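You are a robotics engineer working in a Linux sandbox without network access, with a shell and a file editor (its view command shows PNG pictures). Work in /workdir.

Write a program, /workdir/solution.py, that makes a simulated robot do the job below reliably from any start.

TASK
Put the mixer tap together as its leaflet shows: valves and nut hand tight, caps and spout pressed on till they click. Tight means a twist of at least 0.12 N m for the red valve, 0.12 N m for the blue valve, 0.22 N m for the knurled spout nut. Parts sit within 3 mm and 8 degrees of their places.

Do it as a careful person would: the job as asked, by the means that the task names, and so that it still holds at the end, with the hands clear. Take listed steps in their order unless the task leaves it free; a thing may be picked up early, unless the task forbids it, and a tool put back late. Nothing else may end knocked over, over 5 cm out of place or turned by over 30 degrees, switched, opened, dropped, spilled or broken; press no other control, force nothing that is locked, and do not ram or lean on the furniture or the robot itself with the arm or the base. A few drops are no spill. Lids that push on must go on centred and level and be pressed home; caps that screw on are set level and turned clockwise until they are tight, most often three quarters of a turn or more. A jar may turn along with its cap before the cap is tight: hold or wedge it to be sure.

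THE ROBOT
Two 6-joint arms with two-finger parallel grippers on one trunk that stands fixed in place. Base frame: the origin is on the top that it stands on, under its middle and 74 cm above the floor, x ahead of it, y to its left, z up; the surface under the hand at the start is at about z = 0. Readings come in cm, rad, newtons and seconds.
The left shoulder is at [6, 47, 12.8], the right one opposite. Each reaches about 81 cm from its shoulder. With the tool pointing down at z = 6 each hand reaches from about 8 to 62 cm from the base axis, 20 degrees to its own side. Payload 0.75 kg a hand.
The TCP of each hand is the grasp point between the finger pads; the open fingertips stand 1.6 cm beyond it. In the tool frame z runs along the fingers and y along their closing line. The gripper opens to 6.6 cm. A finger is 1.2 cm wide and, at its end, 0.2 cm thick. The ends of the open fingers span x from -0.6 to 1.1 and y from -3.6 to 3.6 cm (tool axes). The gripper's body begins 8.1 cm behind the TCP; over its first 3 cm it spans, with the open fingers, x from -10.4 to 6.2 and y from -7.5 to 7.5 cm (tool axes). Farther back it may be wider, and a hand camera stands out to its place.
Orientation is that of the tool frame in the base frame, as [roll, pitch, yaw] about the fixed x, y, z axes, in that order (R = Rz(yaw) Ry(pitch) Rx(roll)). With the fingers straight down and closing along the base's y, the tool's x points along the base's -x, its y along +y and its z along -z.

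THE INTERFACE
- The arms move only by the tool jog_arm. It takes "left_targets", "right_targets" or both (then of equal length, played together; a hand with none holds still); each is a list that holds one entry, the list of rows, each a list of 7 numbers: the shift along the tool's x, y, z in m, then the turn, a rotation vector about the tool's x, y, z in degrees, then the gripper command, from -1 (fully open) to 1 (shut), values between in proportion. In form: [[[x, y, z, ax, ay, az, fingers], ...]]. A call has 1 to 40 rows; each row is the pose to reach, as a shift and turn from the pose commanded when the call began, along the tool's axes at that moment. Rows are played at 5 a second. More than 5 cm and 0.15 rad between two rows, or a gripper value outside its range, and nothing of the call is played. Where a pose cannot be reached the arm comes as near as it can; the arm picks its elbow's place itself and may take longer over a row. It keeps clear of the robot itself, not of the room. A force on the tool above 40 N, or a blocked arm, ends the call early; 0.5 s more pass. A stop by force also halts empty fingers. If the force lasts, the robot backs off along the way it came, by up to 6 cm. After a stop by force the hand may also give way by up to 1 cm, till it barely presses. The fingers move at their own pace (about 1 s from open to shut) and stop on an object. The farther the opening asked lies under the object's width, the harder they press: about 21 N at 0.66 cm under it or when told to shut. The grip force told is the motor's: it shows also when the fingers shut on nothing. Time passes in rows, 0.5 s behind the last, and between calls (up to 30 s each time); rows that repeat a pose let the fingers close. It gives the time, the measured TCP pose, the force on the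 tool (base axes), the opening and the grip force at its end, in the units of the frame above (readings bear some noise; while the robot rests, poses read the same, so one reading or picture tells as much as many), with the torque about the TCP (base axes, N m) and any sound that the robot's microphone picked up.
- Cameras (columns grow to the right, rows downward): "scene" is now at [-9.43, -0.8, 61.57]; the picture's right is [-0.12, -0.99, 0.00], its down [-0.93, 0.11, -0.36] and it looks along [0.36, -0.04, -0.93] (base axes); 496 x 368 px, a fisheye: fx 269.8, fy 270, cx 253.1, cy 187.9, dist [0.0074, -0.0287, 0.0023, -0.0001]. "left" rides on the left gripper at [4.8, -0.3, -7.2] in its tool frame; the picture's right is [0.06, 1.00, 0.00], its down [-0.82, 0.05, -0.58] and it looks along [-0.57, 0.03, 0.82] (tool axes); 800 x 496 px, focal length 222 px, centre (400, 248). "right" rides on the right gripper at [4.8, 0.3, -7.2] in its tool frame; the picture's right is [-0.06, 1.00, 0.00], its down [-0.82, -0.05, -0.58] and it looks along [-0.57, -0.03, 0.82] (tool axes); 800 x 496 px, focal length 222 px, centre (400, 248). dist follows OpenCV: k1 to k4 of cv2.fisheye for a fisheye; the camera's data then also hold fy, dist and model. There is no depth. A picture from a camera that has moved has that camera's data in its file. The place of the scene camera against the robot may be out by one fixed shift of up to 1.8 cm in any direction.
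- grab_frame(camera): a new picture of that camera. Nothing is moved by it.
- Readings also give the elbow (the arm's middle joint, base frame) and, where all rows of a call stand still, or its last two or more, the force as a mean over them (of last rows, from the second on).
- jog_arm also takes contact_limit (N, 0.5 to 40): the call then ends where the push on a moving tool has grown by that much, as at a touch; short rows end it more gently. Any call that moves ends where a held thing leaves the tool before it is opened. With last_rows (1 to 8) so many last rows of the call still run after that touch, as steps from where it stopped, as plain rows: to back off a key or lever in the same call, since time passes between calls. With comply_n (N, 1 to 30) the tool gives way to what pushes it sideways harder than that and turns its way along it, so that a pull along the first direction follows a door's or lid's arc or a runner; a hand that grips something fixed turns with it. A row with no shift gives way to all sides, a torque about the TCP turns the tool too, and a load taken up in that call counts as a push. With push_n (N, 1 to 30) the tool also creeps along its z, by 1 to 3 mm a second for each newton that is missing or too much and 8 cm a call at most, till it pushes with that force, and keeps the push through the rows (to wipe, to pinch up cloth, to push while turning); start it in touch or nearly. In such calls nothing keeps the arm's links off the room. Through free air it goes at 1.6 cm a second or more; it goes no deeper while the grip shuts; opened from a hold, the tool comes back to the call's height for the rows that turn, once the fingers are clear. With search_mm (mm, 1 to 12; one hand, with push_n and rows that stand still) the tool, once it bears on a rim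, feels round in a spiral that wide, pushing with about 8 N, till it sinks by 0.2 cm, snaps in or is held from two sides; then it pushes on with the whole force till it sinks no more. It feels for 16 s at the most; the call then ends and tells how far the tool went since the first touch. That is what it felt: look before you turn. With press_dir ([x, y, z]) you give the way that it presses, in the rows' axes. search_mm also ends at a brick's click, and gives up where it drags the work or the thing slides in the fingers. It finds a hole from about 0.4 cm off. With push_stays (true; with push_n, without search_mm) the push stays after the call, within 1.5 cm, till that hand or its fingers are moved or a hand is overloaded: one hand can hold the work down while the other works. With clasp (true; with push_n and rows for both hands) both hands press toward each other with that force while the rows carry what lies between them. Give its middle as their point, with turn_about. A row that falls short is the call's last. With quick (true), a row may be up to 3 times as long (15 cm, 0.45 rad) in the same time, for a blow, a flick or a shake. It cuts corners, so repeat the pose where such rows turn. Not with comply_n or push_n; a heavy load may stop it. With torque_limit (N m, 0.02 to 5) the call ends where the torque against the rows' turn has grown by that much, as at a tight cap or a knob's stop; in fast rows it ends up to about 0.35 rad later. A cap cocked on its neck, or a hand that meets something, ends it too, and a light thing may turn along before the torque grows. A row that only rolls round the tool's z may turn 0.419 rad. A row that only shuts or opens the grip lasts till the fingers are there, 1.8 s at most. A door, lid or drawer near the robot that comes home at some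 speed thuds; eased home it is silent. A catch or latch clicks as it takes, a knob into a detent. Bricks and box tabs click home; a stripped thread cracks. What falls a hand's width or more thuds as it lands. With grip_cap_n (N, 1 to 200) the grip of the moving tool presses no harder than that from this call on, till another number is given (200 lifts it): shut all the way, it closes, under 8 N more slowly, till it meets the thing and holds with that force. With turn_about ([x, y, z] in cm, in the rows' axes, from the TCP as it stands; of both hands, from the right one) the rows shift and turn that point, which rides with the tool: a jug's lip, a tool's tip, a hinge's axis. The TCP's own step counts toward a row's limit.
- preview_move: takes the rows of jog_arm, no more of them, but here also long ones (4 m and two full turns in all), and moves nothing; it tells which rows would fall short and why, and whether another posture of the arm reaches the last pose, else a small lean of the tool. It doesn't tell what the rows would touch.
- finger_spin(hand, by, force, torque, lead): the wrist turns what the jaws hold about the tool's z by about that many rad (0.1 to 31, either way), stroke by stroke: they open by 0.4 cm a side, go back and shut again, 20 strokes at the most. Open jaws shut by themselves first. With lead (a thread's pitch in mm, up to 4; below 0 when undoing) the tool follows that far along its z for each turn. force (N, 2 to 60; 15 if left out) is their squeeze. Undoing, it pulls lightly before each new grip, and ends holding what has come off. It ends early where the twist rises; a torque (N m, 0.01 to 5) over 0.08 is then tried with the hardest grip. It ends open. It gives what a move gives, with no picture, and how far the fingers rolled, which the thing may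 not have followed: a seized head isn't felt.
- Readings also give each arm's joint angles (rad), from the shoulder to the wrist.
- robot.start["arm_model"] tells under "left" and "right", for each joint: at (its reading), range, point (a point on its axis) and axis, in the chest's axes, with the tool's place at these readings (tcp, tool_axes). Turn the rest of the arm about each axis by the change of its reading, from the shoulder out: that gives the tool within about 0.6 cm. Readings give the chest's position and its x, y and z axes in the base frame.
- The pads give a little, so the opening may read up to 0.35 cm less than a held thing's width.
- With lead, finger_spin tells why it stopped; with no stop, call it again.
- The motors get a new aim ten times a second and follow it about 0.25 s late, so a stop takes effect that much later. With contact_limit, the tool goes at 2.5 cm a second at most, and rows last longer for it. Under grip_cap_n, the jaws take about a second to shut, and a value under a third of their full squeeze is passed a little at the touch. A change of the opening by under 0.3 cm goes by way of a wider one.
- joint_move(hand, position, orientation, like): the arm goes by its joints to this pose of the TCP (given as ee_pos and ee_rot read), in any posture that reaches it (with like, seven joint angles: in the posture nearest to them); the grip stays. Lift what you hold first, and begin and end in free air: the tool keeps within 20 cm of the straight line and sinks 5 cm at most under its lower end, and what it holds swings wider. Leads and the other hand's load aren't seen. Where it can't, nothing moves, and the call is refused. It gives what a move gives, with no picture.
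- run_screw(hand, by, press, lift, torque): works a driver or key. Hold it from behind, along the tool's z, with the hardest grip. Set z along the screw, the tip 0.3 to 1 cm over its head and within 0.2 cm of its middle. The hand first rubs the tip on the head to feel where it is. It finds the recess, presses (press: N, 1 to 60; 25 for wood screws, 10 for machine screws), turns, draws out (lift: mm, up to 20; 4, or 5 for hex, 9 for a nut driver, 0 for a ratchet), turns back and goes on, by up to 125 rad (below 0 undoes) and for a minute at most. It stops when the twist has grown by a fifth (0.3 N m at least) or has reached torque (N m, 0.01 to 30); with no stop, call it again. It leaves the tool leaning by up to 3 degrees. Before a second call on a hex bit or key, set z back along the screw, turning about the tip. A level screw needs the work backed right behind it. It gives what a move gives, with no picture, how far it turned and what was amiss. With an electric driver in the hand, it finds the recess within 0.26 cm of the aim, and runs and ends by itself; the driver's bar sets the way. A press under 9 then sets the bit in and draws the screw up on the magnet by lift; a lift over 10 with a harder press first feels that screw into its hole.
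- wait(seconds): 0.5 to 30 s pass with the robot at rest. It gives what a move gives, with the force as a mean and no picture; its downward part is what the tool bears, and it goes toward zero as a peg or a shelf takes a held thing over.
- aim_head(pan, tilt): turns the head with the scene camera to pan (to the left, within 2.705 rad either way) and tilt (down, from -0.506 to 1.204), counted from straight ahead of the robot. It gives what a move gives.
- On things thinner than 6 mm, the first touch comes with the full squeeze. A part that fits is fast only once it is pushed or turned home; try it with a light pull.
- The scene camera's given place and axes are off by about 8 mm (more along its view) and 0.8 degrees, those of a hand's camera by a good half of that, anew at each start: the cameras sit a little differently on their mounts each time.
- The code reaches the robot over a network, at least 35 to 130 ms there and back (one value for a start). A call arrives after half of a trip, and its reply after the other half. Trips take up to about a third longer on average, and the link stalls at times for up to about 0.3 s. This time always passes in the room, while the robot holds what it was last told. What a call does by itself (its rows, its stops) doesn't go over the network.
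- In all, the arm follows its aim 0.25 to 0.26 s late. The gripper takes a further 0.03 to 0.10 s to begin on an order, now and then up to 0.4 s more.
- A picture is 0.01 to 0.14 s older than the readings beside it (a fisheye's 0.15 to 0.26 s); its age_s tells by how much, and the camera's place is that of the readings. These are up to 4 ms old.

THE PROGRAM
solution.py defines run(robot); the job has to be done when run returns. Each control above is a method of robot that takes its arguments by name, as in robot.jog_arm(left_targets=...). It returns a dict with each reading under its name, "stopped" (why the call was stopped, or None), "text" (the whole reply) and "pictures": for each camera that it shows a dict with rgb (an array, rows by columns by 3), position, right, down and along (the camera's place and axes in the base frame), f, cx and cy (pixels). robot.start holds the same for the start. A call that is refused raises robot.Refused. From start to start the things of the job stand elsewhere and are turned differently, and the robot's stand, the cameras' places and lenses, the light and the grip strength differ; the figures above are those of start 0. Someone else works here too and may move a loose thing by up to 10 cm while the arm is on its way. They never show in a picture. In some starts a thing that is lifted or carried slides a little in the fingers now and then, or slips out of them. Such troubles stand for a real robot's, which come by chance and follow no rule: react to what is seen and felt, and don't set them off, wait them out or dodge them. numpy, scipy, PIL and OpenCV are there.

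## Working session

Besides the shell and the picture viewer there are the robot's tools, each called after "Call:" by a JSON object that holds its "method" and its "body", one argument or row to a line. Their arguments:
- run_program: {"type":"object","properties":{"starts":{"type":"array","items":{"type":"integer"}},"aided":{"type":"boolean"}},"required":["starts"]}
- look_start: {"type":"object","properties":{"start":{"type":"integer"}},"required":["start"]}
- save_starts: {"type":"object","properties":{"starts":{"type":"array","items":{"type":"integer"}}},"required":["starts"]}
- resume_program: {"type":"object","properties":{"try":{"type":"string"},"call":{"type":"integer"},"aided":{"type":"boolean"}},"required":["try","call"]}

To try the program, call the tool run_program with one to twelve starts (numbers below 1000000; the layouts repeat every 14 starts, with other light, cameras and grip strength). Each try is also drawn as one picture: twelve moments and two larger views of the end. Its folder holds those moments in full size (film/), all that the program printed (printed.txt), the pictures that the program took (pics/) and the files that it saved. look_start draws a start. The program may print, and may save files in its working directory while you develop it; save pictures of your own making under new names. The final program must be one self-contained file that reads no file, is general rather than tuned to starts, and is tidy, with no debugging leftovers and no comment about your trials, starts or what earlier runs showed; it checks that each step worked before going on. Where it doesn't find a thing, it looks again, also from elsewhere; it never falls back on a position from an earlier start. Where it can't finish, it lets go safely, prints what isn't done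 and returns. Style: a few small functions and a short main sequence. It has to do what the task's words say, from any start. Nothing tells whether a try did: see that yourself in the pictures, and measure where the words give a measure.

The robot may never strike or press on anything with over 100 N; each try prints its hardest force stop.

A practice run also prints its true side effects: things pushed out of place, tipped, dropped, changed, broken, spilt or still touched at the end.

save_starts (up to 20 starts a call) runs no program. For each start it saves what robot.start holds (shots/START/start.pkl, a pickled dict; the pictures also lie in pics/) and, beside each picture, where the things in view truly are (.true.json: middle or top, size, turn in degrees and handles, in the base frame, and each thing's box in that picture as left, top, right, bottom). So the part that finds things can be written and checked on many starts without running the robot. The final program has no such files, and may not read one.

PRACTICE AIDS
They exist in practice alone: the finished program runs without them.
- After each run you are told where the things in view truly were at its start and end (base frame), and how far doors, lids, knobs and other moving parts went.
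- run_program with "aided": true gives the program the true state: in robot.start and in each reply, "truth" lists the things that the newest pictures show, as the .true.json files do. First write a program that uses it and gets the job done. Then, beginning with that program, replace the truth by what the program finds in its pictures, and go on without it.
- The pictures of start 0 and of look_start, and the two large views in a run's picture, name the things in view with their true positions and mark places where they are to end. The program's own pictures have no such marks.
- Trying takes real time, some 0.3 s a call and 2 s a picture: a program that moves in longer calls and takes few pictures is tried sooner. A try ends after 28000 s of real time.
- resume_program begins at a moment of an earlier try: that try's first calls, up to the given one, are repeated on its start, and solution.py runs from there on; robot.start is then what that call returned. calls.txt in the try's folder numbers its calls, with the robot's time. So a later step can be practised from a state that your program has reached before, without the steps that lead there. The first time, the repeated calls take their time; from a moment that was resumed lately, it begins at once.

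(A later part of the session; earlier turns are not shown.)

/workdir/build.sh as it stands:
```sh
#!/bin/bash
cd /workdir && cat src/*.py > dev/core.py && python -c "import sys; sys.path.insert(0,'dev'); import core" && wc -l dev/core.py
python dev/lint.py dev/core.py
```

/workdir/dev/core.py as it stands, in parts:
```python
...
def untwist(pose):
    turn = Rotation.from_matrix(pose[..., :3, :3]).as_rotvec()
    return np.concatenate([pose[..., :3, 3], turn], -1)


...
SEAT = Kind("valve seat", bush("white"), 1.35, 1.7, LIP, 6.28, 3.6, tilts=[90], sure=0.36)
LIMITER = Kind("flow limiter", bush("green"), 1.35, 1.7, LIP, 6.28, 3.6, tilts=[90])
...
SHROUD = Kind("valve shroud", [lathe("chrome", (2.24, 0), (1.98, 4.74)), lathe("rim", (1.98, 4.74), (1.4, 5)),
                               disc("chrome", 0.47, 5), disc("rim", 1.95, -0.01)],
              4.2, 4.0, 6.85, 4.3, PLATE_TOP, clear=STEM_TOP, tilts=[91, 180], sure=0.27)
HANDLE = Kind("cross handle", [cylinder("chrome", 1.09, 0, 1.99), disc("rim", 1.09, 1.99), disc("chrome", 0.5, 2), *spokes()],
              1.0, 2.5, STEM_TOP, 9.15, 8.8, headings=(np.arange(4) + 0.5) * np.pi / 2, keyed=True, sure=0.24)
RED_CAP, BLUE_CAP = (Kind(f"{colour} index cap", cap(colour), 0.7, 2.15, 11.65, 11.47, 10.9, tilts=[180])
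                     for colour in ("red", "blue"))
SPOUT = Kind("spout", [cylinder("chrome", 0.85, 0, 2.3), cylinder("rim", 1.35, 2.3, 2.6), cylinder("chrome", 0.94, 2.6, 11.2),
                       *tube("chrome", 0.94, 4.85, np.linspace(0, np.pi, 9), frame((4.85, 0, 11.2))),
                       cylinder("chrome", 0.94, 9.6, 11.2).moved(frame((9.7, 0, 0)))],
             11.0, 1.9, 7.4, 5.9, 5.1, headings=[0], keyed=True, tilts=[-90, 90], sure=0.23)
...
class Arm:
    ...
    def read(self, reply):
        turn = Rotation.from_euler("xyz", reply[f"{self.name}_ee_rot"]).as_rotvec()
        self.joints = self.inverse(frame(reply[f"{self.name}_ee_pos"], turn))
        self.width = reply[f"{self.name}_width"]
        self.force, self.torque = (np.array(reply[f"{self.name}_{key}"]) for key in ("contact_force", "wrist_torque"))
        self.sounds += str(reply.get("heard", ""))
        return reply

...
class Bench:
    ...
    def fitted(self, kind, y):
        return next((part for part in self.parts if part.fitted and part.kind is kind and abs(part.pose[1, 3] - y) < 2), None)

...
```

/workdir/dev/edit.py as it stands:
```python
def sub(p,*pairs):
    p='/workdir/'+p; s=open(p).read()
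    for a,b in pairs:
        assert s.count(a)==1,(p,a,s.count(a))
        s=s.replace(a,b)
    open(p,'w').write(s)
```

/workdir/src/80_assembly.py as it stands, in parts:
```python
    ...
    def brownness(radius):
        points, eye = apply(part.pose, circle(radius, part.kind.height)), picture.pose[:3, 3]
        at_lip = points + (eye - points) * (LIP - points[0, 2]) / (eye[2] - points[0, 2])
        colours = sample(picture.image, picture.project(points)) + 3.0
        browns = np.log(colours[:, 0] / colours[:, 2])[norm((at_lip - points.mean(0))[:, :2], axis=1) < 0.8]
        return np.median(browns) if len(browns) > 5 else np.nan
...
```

```bash
cd /workdir; cat src/70_handling.py src/80_assembly.py src/90_main.py
```

```text
# ---------------------------------------------------------------- handling

def sight(bench, arm, part, hold):
    """Brings the open hand over a part that it is to hold so, and finds the part from two places on the way."""
    pictures, rise = [], rise_over(part, part.pose @ inv(hold))
    travel(bench, arm, lookout(part.pose @ inv(hold), rise + 1), opening=WIDEST)
    for within in 1.0, 0.3:
        pictures.append(arm.look())
        wobble = 0.004 if part.pose[2, 2] > 0.999 else 0.06
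        fit = locate(pictures, part.kind, part.pose, within, bench.solids(part), wobble)
        note("located", fit.quality, (fit.pose - part.pose)[:3, 3])
        if fit.quality < 0.8 * part.kind.sure:
            if not part.fitted:
                bench.lose(part)
            raise Trouble(f"the {part.kind.name} is not where it was")
        part.put(fit.pose)
        arm.settle(up(rise) @ part.pose @ inv(hold))


def close_on(arm, kind, tool):
    """Lowers the hand into the pose, shuts it and checks that it has the part. A ring is so flat that it takes a touch-down."""
    depth = 0.3 * (kind is RING)
    arm.grip(kind.opening)
    for _ in range(4):
        arm.settle(up(0.7) @ tool)
        stopped, miss = arm.settle(up(-depth) @ tool), (arm.pose - tool)[:3, 3]
        note("down", miss, arm.force)
        if stopped or arm.force[2] > 14 or (-0.25 - depth < miss[2] < 0.25 and abs(miss @ tool[:3, 0]) < 0.3):
            break
    if stopped or miss[2] > 0.45:
        raise Trouble(f"the hand does not get down to the {kind.name}")
    arm.grip(0)
    note("width", arm.width)
    if not kind.width - 0.5 < arm.width < max(kind.width + 0.4, 3.2 * (kind in (RED_VALVE, BLUE_VALVE))):
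        raise Trouble(f"the fingers missed the {kind.name}")


def pick(bench, leg, part):
    """Takes the part, and notes its pose in the tool's frame as the arm's hold; along some axes the fingers centre it."""
    arm, kind = leg.arm, part.kind
    sight(bench, arm, part, leg.hold)
    off_rail_end = 0.03 * (bench.fixtures[RACK].pose - part.pose)[:3, 3] * (1, 1, 0) * (kind is RING and 1 < part.pose[2, 3] < 2)
    close_on(arm, kind, frame(off_rail_end) @ part.pose @ inv(leg.hold))
    arm.part, arm.hold, arm.sounds = part, inv(arm.pose) @ part.pose, ""
    centred = {RING: [1, 2], HANDLE: [0, 1]}.get(kind, [1])
    arm.hold[centred, 3] = leg.hold[centred, 3]
    note("grip", arm.width, (arm.hold - leg.hold)[:3, 3])
    lift(arm, 3.2 if kind is SPOUT else 2)


def measure_hold(arm):
    """Corrects the hold by a picture of the held part, which it returns."""
    picture, kind, pivot = arm.look(), arm.part.kind, arm.pose @ frame(PAD)
    fit = Fit([picture], kind.solids, arm.pose @ arm.hold, (0.2, 0.06, 0.15, 0.01, 0.04, 0.01), (8, 6, 4, 3, 2, 2), pivot=pivot)
    trace(arm, kind, "hold", fit.quality, fit.count, untwist(inv(pivot) @ fit.pose @ inv(arm.pose @ arm.hold) @ pivot) * (1, 1, 1, 57, 57, 57))
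    arm.hold = inv(arm.pose) @ fit.pose
    picture.hide(kind.solids, fit.pose)
    return picture


def let_go(arm, part, pose):
    part.put(pose)
    arm.part = None
    arm.grip(arm.width + 1.2)
    lift(arm, rise_over(part, arm.pose) + 0.5)


def set_down(bench, arm, goal):
    part = arm.part
    travel(bench, arm, up(2) @ goal @ inv(arm.hold))
    measure_hold(arm)
    for height in 0.6, -0.15:
        arm.settle(up(height) @ goal @ inv(arm.hold))
    held = arm.pose @ arm.hold
    ends = apply(held, part.kind.points)[:, :2]
    let_go(arm, part, frame((*(ends.min(0) + ends.max(0)) / 2, 0)) @ about("z", heading(held)))
    if tilt_of(goal) > 0.6:
        bench.lose(part)
        raise Trouble(f"the {part.kind.name} has been turned over")


def put_back(bench, arm):
    """Puts the held part on an open place of the table; the spout goes into its stand."""
    kind = arm.part.kind
    if kind is SPOUT:
        goals, costs, rise = bench.spout_home() @ about("z", ALL_ROUND), 0.1 * abs(wrap(ALL_ROUND)), 4
    else:
        goals, costs, _, rise = onto_table(kind, free_spot(bench, arm.part))(arm.hold)
    goal = goals[np.argmin(costs + awkwardness(arm, goals @ inv(arm.hold), kind.opening, rise, bench.obstacles(arm.part)))]
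    if kind is not SPOUT:
        return set_down(bench, arm, goal)
    travel(bench, arm, up(rise) @ goal @ inv(arm.hold))
    lower(arm, goal)
    let_go(arm, arm.part, goal)


def shift_to_table(bench, part, shared=False):
    """Moves a part to an open place of the table, upright if the hand can turn it so."""
    leg = best_leg(bench, part, onto_table(part.kind, free_spot(bench, part, shared)))
    note("to table", leg.cost, *((leg.arm.name, leg.goal[:3, 3], np.degrees(tilt_of(leg.goal))) if leg.arm else ()))
    if leg.cost > 150:
        raise Trouble(f"no hand can get at the {part.kind.name}")
    pick(bench, leg, part)
    set_down(bench, leg.arm, leg.goal)


# ---------------------------------------------------------------- assembly

TRIES = [(0, 0), (0, 0), (0.1, 0), (-0.05, 0.09), (-0.05, -0.09), (-0.14, 0)]
TIGHT = {RED_VALVE: 0.3, BLUE_VALVE: 0.3, NUT: 0.42}
THREAD, THREAD_TURN, STROKE = 0.5, 19.0, 4 * np.pi / 3
CLICKING = RED_CAP, BLUE_CAP, SPOUT


def tap_error(bench, picture, place):
    """How far the tap lies from where the arm's calibration has it, as this picture shows."""
    pivot = frame(place[:3, 3])
    fit = Fit([picture], bench.tap(), np.eye(4), (0.3, 0.3, 0.2, 0.005, 0.005, 0.005), (8, 5, 3, 2, 2), pivot=pivot)
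    note("tap", fit.quality, fit.count, untwist(inv(pivot) @ fit.pose @ pivot)[:3])
    return fit.pose if fit.quality > 0.2 else np.eye(4)


def lower(arm, goal):
    """Lowers the held part onto its place by short steps, and tries beside where it catches; tells whether it went in."""
    kind, level, drifts = arm.part.kind, arm.part.kind.entry, [np.zeros(2)]

    def tool_at(height, aside=(0, 0)):
        return frame((*aside, height - kind.seat)) @ goal @ inv(arm.hold)

    def foot():
        return (arm.pose @ arm.hold - goal)[:3, 3] + (0, 0, kind.seat)

    if kind.clear > kind.entry:
        arm.settle(tool_at(kind.clear + 1.2))
    for aside in TRIES:
        aside = aside - np.mean(drifts, 0)
        arm.hop(tool_at(level, aside), arm.hold[:3, 3])
        drifts.append(foot()[:2] - aside)
        trace(arm, kind, "hop", foot())
        while kind.inside < foot()[2] < level - 0.2:
            level = foot()[2]
            arm.settle(tool_at(max(level - 0.7, kind.inside - 0.5), foot()[:2] / 2))
            trace(arm, kind, "step", foot())
        if kind is PLATE and foot()[2] > kind.inside:
            arm.press(8, search_mm=3)
            trace(arm, kind, "search", foot())
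        if foot()[2] < kind.inside and (kind not in (RED_CAP, BLUE_CAP) or norm(foot()[:2]) < 0.15):
            return True
        level = min(max(foot()[2], kind.inside) + 0.1, kind.entry)
    return False


def click_home(arm):
    for force in 5, 8, 11:
        if "snap" not in arm.sounds:
            arm.press(force)
            trace(arm, arm.part.kind, "press", arm.sounds)
    return "snap" in arm.sounds


def insert(bench, leg):
    """Puts the held part on its place, aiming by a picture of both."""
    arm, kind = leg.arm, leg.arm.part.kind
    rise = kind.clear - kind.seat + 1.8
    for _ in range(3):
        travel(bench, arm, lookout(leg.goal @ inv(arm.hold), rise))
        goal = tap_error(bench, measure_hold(arm), up(kind.entry - kind.seat) @ leg.goal) @ leg.goal
        tool = goal @ inv(arm.hold)
        if not arm.reaches(up(rise - 0.4) @ tool, slack=0.03) or tilt_of(inv(leg.hold) @ arm.hold) > (0.6 if kind is SPOUT else 0.2):
            break
        entered = lower(arm, goal)
        if entered and (kind not in CLICKING or click_home(arm)):
            return let_go(arm, arm.part, up(THREAD * (kind in TIGHT)) @ leg.goal)
        lift(arm, tool[2, 3] + rise - 0.3 - arm.pose[2, 3])
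        if entered:
            break
    raise Trouble(f"the {kind.name} did not go in")


def in_bore(picture, part):
    """Whether the picture shows a bush down in its port: its face is less brown than its hole."""
    def brownness(radius):
        points, eye = apply(part.pose, circle(radius, part.kind.height)), picture.pose[:3, 3]
        at_lip = points + (eye - points) * (LIP - points[0, 2]) / (eye[2] - points[0, 2])
        colours = sample(picture.image, picture.project(points)) + 3.0
        browns = np.log(colours[:, 0] / colours[:, 2])[norm((at_lip - points.mean(0))[:, :2], axis=1) < 0.8]
        return np.median(browns) if len(browns) > 5 else np.nan
    note("bore", brownness(0.15), brownness(0.62))
    return brownness(0.15) - brownness(0.62) > 0.13


def hanging_poses(kind, pose, cocked):
    """Poses in which a part may hang over its place: at any height from there to where it enters, upright or cocked."""
    lowest = kind.entry - 0.6 if kind in (SEAT, LIMITER) else pose[2, 3]
    heights = np.linspace(lowest, kind.entry, 2 if kind.entry - lowest < 1 else 3) - pose[2, 3]
    turns = [(0, 0, 0), (0, 0, np.pi / 4), *circle(0.35, sides=6)] if cocked else [(0, 0, 0)]
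    return [up(height) @ pose @ frame((0, 0, kind.waist), turn) @ up(-kind.waist) for height in heights for turn in turns]


def inspect(bench, arm, kind, place):
    """Looks, from several places, for a part that left the hand over its place; tells whether it is fitted."""
    part, pictures, above, hidden = Part(kind, up(THREAD * (kind in TIGHT)) @ place), [], arm.pose, kind in (SEAT, LIMITER)
    overhead = (above @ arm.mount - place)[:3, 3] @ unit(above[:3, 0] * (1, 1, 0))
    for rise, asides in (0, (-2.5, overhead - 1.5)), (1.5, (overhead - 0.5, -1)):
        for aside in asides:
            arm.move(raised(arm, lookout(above, rise, aside), 0))
            pictures.append(arm.look())
            pictures[-1].pose = inv(tap_error(bench, pictures[-1], part.pose)) @ pictures[-1].pose
        fit = max((locate(pictures, kind, pose, 0.3, bench.tap(), 0.08 if rise else 0.05) for pose in hanging_poses(kind, part.pose, rise > 0)),
                  key=lambda fit: fit.quality)
        miss, seen = untwist(inv(part.pose) @ fit.pose), fit.quality > (0.45 if hidden else 0.22)
        trace(arm, kind, "seen", fit.quality, miss * (1, 1, 1, 57, 57, 57))
        if hidden:
            part.fitted = any(in_bore(picture, part) for picture in pictures[1:3])
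        elif kind in CLICKING:
            part.fitted = seen and "snap" in arm.sounds
        else:
            askew = abs(wrap(miss[5], 2 * np.pi / len(kind.headings))) * kind.keyed
            part.fitted = seen and norm(miss[:2]) < 0.3 and abs(miss[2]) < 0.45 and norm(miss[3:5]) < 0.1 and askew < 0.1
        if part.fitted:
            break
    if part.fitted or seen:
        bench.parts.append(part if part.fitted else Part(kind, fit.pose))
    return part.fitted


def roll(arm, angle, step, sink=0.0, **options):
    """Turns the hand about its own axis, clockwise for angles above zero; returns how far it went."""
    shares = np.linspace(0, 1, int(abs(angle) / step) + 2)[1:]
    before = arm.joints[5]
    for rows in np.array_split(shares, len(shares) // 38 + 1):
        done = abs(arm.joints[5] - before) / abs(angle) if rows[0] > shares[0] else 0
        if arm.jog(np.outer([*rows, rows[-1]] - np.float64(done), (0, 0, sink, 0, 0, angle)), **options)["stopped"]:
            break
    return abs(arm.joints[5] - before)


def tighten(arm, angle, torque):
    """Turns what the fingers hold by up to that angle, creeping once it resists; tells whether the torque was reached."""
    roll(arm, angle, 0.15, angle * THREAD / THREAD_TURN, torque_limit=torque / 2)
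    for _ in range(5):
        if 0.1 < abs(arm.torque[2]) < torque:
            roll(arm, 0.05, 0.03)
    return abs(arm.torque[2]) >= torque


def screw(bench, part):
    """Turns a valve or the nut clockwise, stroke by stroke, until it holds against the twist asked for."""
    kind = part.kind
    holds = inv(pointing((0, 0, kind.grip + PAD[2]), kind.headings))
    options = [(awkwardness(arm, part.pose @ inv(holds), kind.opening, 4, bench.obstacles(part))
                + 9 * abs(arm.joints_for(part.pose @ inv(holds))[:, 5] - arm.side * STROKE / 2), arm) for arm in bench.arms]
    costs, arm = min(options, key=lambda option: option[0].min())
    hold = holds[costs.argmin()]
    sight(bench, arm, part, hold)
    upright = frame((*part.pose[:2, 3], 0)) @ about("z", heading(part.pose))
    for _ in range(9):
        close_on(arm, kind, up(kind.seat + THREAD * max(1 - part.turned / THREAD_TURN, 0)) @ upright @ inv(hold))
        start, turned, tight = arm.joints[5], part.turned, False
        for _ in range(8):
            if not tight and abs(arm.joints[5] - start) < STROKE - 0.1:
                tight = tighten(arm, STROKE - abs(arm.joints[5] - start), TIGHT[kind])
                part.turned = turned + abs(arm.joints[5] - start)
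                trace(arm, kind, "roll", part.turned, arm.torque[2], arm.width, (arm.pose @ hold - upright)[:3, 3])
        if tight:
            let_go(arm, part, frame((0, part.pose[1, 3], kind.seat)) @ about("z", heading(arm.pose @ hold)))
            if part.turned < 0.7 * THREAD_TURN:
                raise Trouble(f"the {kind.name} got tight too early")
            return
        arm.grip(kind.opening)
        roll(arm, -abs(arm.joints[5] - start), 0.35)
    raise Trouble(f"the {kind.name} does not get tight")


def clear_plate(bench):
    """Moves away what stands on the loose cover plate or hangs over it."""
    plates = [hull for part in bench.parts if part.kind is PLATE for hull in part.hulls]
    for part in [part for part in bench.parts if part.kind not in (PLATE, SPOUT)]:
        points = apply(part.pose, part.kind.points)
        if (clearance(plates, points * (1, 1, 0), 0.0)[points[:, 2] > PLATE.height + 0.15] < 0.4).any():
            shift_to_table(bench, part)


def put_on(bench, kind, place):
    """Fetches a part, by way of the table where one hand cannot do it all, and puts it on its place.

    One that got lost over its place is first looked for there.
    """
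    for arm in bench.busy_arms():
        if kind in bench.missing() and norm((arm.pose - place)[:2, 3]) < 6 and inspect(bench, arm, kind, place):
            return
    bench.search()
    if kind is PLATE:
        clear_plate(bench)
    choices = [(best_leg(bench, part, onto_tap(kind, place)), part) for part in bench.parts if part.kind is kind and not part.fitted]
    if not choices:
        raise Trouble(f"the {kind.name} is not to be found")
    leg, part = min(choices, key=lambda choice: (not choice[1].upright, choice[0].cost))
    note("LEG", leg.cost, leg.arm and leg.arm.name, part.pose[:3, 3], leg.arm and np.degrees(tilt_of(about("x", np.pi) @ leg.hold)))
    if kind is not SPOUT and (leg.cost > 60 or not part.upright):
        shift_to_table(bench, part, shared=part.upright)
        leg = best_leg(bench, part, onto_tap(kind, place))
    if leg.cost > 150:
        raise Trouble(f"no hand can bring the {kind.name} to the tap")
    pick(bench, leg, part)
    insert(bench, leg)
    bench.lose(part)
    if not inspect(bench, leg.arm, kind, leg.goal):
        raise Trouble(f"the {kind.name} does not sit on its place")


# ---------------------------------------------------------------- the job

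STEPS = [(PLATE, MIDDLE), (SEAT, LEFT), (SEAT, RIGHT), (LIMITER, MIDDLE), (RING, LEFT), (RING, MIDDLE), (RING, RIGHT),
         (RED_VALVE, LEFT), (BLUE_VALVE, RIGHT), (NUT, MIDDLE), (SHROUD, LEFT), (SHROUD, RIGHT), (HANDLE, LEFT), (HANDLE, RIGHT),
         (RED_CAP, LEFT), (BLUE_CAP, RIGHT), (SPOUT, MIDDLE)]


def recover(bench, arm):
    """Frees a hand after a mishap: what it still holds goes back on the table."""
    arm.failures.append(arm.pose)
    if arm.part and arm.width > arm.part.kind.width - 0.6 and not arm.dropped:
        try:
            put_back(bench, arm)
        except Trouble as trouble:
            print(f"Letting go: {trouble}.")
    if arm.part:
        bench.lose(arm.part)
        bench.last_seen = arm.pose[:3, 3]
    arm.part, arm.dropped = None, False
    arm.grip(arm.width + 1.2)
    arm.settle(raised(arm, arm.pose, min(arm.pose[2, 3] + 5, 16)))


def do_step(bench, kind, y):
    note("STEP", kind.name, y)
    for _ in range(8):
        try:
            if not bench.fitted(kind, y):
                put_on(bench, kind, frame((0, y, kind.seat)) @ about("z", np.pi * (kind is SPOUT)))
            if kind in TIGHT:
                screw(bench, bench.fitted(kind, y))
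            return
        except Trouble as trouble:
            print(f"Trying again: {trouble}.")
            note("TROUBLE", trouble)
            for arm in bench.busy_arms():
                recover(bench, arm)
    raise Trouble(f"the {kind.name} could not be fitted")


def run(robot):
    bench, steps = Bench(robot), list(STEPS)
    try:
        bench.set_up()
        while steps:
            do_step(bench, *steps[0])
            steps.pop(0)
        for arm in bench.arms:
            park(bench, arm)
        print("The tap is put together.")
    except (Trouble, robot.Refused) as trouble:
        for arm in bench.busy_arms():
            recover(bench, arm)
        print(f"Stopped: {trouble}. Not done: {', '.join(kind.name for kind, _ in steps) or 'parking the arms'}.")
```

```bash
cd /workdir; cat dev/wrap.py dev/harness.py dev/edit.py dev/summ.py dev/offe.py; ls runs | tail -20; df -h /workdir | tail -1; free -m
```

```text
"""dev only: runs core with logging"""
from harness import *
from core import *
KINDS={'cover plate':PLATE,'valve seat':SEAT,'flow limiter':LIMITER,'seal ring':RING,'red valve':RED_VALVE,'blue valve':BLUE_VALVE,'knurled spout nut':NUT,'valve shroud':SHROUD,'cross handle':HANDLE,'red index cap':RED_CAP,'blue index cap':BLUE_CAP,'swan neck spout':SPOUT}
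B=[]
def trace(arm,kind,label,*values,picture=None):
    T=[t for t in S['last'].get('truth',[]) if KINDS.get(t['name']) is kind]; extra=()
    if T:
        t=min(T,key=lambda t:norm((np.array(t['centre'])-JIGAT-arm.pose[:3,3])[:2])); c=np.array(t['centre'])-JIGAT
        extra='| true',np.array([c[0],wrap(c[1],9),t['foot_top_z'][0]]),'tilt',t['tilt'],'yaw',t['yaw']
    note(label,*values,*extra)
C.trace=trace
_note=C.note
def note2(*a):
    if a[0]=='STEP': S['tag']=a[1].split()[-1]+'%+d'%a[2]; save()
    _note(*a)
C.note=note2
_init=C.Bench.__init__
def init(s,r): _init(s,r); B.append(s)
C.Bench.__init__=init
STATES=[]
def save():
    b=B[0]; STATES.append(dict(n=S['n'],tag=S['tag'],parts=[(p.kind.name,p.pose,p.fitted) for p in b.parts],fixtures=[(p.kind.name,p.pose) for p in b.fixtures.values()],clutter=b.clutter,arms=copy.deepcopy([{**strip(a)} for a in b.arms])))
    dump(arms=[strip(a) for a in b.arms],states=STATES)
def run(robot):
    robot=Proxy(robot); S['tag']='survey'
    try: C.run(robot)
    except Exception: print(traceback.format_exc()[-700:]); note(traceback.format_exc())
    finally: S['tag']='end'; save()
"""dev only: logging proxy round the robot"""
import pickle, time, traceback, os, re, copy
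import numpy as np, cv2
import core as C
cv2.setNumThreads(1)
np.set_printoptions(precision=2,suppress=True,linewidth=200)
JIG_AT={0:(33.2,-4),6:(33.2,-4),2:(33.2,-9),7:(33.2,-9),9:(33.2,-9),10:(38.2,-14)}
START=int((re.findall(r'start(\d+)',os.getcwd()) or [0])[0]); JIGAT=np.r_[JIG_AT.get(START%14,(38.2,-4)),0]
CALLS=[]; PICS=[]; TRUTH={}; S=dict(n=0,t=0,tag='')
class Proxy:
    def __init__(s,robot): s._r=robot; s.start=robot.start; s.Refused=robot.Refused; s.note('start',{},robot.start)
    def note(s,name,kw,r):
        S['t']=r.get('time',S['t']); S['last']=r
        for t in r.get('truth',[]): TRUTH[t['name'],tuple(t['centre'])]=t
        for c,p in r.get('pictures',{}).items(): p['file']=os.getcwd()+f"/pics/{S['n']:03d}_{c}.png"; p['truth']=r.get('truth')
        CALLS.append(dict(n=S['n'],name=name,kw=kw,tag=S['tag'],r={k:v for k,v in r.items() if k!='pictures'}))
    def __getattr__(s,name):
        def call(**kw):
            try: r=getattr(s._r,name)(**kw)
            except s.Refused as e: print('REFUSED',name,e); raise
            S['n']+=1; s.note(name,kw,r); return r
        return call
_init=C.Picture.__init__
def init(s,data):
    _init(s,data); s.file=data.get('file'); s.tag=S['tag']; s.truth=data.get('truth'); s.data={k:v for k,v in data.items() if k!='rgb'}
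C.Picture.__init__=init
_look=C.Arm.look
def look(s,*a,**k):
    p=_look(s,*a,**k); PICS.append(dict(data=p.data,tag=p.tag,hand=s.name,joints=p.joints,width=p.width,pose=p.pose,tool=s.pose,n=S['n'])); return p
C.Arm.look=look
def strip(a): return {k:v for k,v in vars(a).items() if k not in('robot','part')}
def dump(**extra): pickle.dump(dict(calls=CALLS,pics=PICS,truth=TRUTH,**extra),open('log.pkl','wb'))
NOTES=[]
def note(*a):
    f=lambda x:'%.2f'%x if isinstance(x,(float,np.floating)) else '['+' '.join('%.2f'%v for v in x)+']' if isinstance(x,np.ndarray) else str(x)
    NOTES.append(f"{S['n']} {S['t']:.0f}s {S['tag']}: "+' '.join(map(f,a))); open('notes.txt','a').write(NOTES[-1]+'\n')
C.note=note
def sub(p,*pairs):
    p='/workdir/'+p; s=open(p).read()
    for a,b in pairs:
        assert s.count(a)==1,(p,a,s.count(a))
        s=s.replace(a,b)
    open(p,'w').write(s)
"""short digest of the notes of some runs"""
import sys,re,glob,collections
for d in sorted(glob.glob(f'/workdir/runs/{sys.argv[1]}*')):
    L=[l.rstrip() for l in open(d+'/notes.txt')]; hops=collections.OrderedDict()
    for l in L:
        m=re.match(r'\d+ \d+s (\S+): (\w+)',l)
        if m and m[1]!='survey': hops[m[1]]=hops.get(m[1],0)+(m[2]=='hop')
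    print(d.split('/')[-1],' '.join(f'{k[:2]}{v}' for k,v in hops.items()))
    for l in L:
        if any(w in l for w in sys.argv[2:]): print('    ',l[:170])
"""offline: the inspection's fit for the NEXT part on a place that is still empty, and for the part that is there"""
from off import *
from core import *
import collections
C.note=lambda *a:None
NEXT={'seat':(SEAT,RING),'limiter':(LIMITER,RING),'ring':(RING,RED_VALVE),'ring+0':(RING,NUT),'valve':(RED_VALVE,SHROUD),'shroud':(SHROUD,HANDLE),'handle':(HANDLE,RED_CAP),'nut':(NUT,SPOUT),'plate':(PLATE,LIMITER)}
R=collections.defaultdict(list)
for run in sys.argv[1:]:
    L=load(run); tags=[s['tag'] for s in L['states']]
    for tag,after in zip(tags,tags[1:]):
        key=tag if tag in NEXT else tag[:-2]
        if key not in NEXT or after=='end': continue
        ns=[n for n,l in notes(run,tag+': tap')][-2:]; b=state_bench(L,after); y=float(tag[-2:]); kind=NEXT[key][1]
        P=[runpic(run,n,L) for n in ns]; place=frame((0,y,kind.seat))@about('z',np.pi*(kind is SPOUT)); part=Part(kind,up(THREAD*(kind in TIGHT))@place)
        for p in P: p.pose=inv(tap_error(b,p,part.pose))@p.pose
        F=[locate(P,kind,T,.3,b.tap(),.08) for T in hanging_poses(kind,part.pose,True)]; f=max(F,key=lambda f:f.quality); m=untwist(inv(part.pose)@f.pose)
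        R[kind.name].append('%.0f%s'%(100*f.quality,'P'*bool(norm(m[:2])<.3 and abs(m[2])<.45 and norm(m[3:5])<.1)+('B' if kind is LIMITER and in_bore(P[1],part) else '')))
for k,v in R.items(): print(k,*v)
015_start6
015_start7
015_start8
017_start1
017_start12
017_start7
018_start0
018_start10
018_start15
018_start18
018_start2
018_start20
018_start25
018_start3
018_start4
018_start5
018_start7
018_start9
019_start0
019_start1
/dev/vda        252G  4.6G   77G   6% /
               total        used        free      shared  buff/cache   available
Mem:            3984         351        3620          13         254        3633
Swap:              0           0           0
```

```bash
cd /workdir/dev && python - <<'E'
from edit import sub
sub('src/80_assembly.py',
('''CLICKING = RED_CAP, BLUE_CAP, SPOUT
''','''CLICKING = RED_CAP, BLUE_CAP, SPOUT
# The quality of fit that a part's empty place on the tap does not reach.
BEYOND_DOUBT = {SEAT: 0.45, LIMITER: 0.45, SHROUD: 0.39, RED_CAP: 0.41, BLUE_CAP: 0.41, HANDLE: 0.24, SPOUT: 0.25}
'''),
('''def in_bore(picture, part):
    """Whether the picture shows a bush down in its port: its face is less brown than its hole."""''',
'''def bore_contrast(picture, part):
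    """How much browner the middle of a port's bottom is than its edge, which a bush down there covers."""'''),
('''    return brownness(0.15) - brownness(0.62) > 0.13
''','''    return brownness(0.15) - brownness(0.62)
'''),
('''def inspect(bench, arm, kind, place):
    """Looks, from several places, for a part that left the hand over its place; tells whether it is fitted."""''',
'''def inspect(bench, arm, kind, place, expected):
    """Looks, from several places, for a part that left the hand over its place; tells whether it is fitted.

    It takes less to believe in a part that is expected there. One that hangs over its place counts as loose.
    """'''),
('''        miss, seen = untwist(inv(part.pose) @ fit.pose), fit.quality > (0.45 if hidden else 0.22)
''','''        miss, certain = untwist(inv(part.pose) @ fit.pose), fit.quality > BEYOND_DOUBT.get(kind, 0.31)
        seen = certain or (expected and fit.quality > 0.2)
'''),
('''any(in_bore(picture, part) for picture in pictures[1:3])''','''any(bore_contrast(picture, part) > (0.2 if expected else 0.28) for picture in pictures[1:3])'''),
('''    if part.fitted or seen:''','''    if part.fitted or certain:'''),
('''inspect(bench, arm, kind, place):
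            return''','''inspect(bench, arm, kind, place, expected=False):
            return'''),
('''inspect(bench, leg.arm, kind, leg.goal):''','''inspect(bench, leg.arm, kind, leg.goal, expected=True):'''),
)
E
cd /workdir && ./build.sh
cat > dev/final.sh <<'E'
#!/bin/bash
# builds the self-contained program
cd /workdir && cat src/*.py | grep -vE '^\s+(note|trace)\(' > dev/final_solution.py && python -c "import ast;ast.parse(open('dev/final_solution.py').read())" && python dev/lint.py dev/final_solution.py && wc -l dev/final_solution.py && ! grep -nE '\b(note|trace)\(' dev/final_solution.py
E
chmod +x dev/final.sh; dev/final.sh; cat dev/lint.py
```

```text
1550 dev/core.py
1530 dev/final_solution.py
import symtable,builtins,sys,ast,re
src=open(sys.argv[1]).read(); top=symtable.symtable(src,'x','exec'); known={s.get_name() for s in top.get_symbols() if s.is_assigned() or s.is_imported() or s.is_namespace()}
def walk(t):
    for s in t.get_symbols():
        if s.is_global() and s.is_referenced() and s.get_name() not in known|set(dir(builtins))|{'note','trace'}: print('undefined',s.get_name(),'in',t.get_name())
    for c in t.get_children(): walk(c)
walk(top)
for n in known-{'run'}:
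    if len(re.findall(r'\b%s\b'%n,src))<2: print('unused global',n)
```

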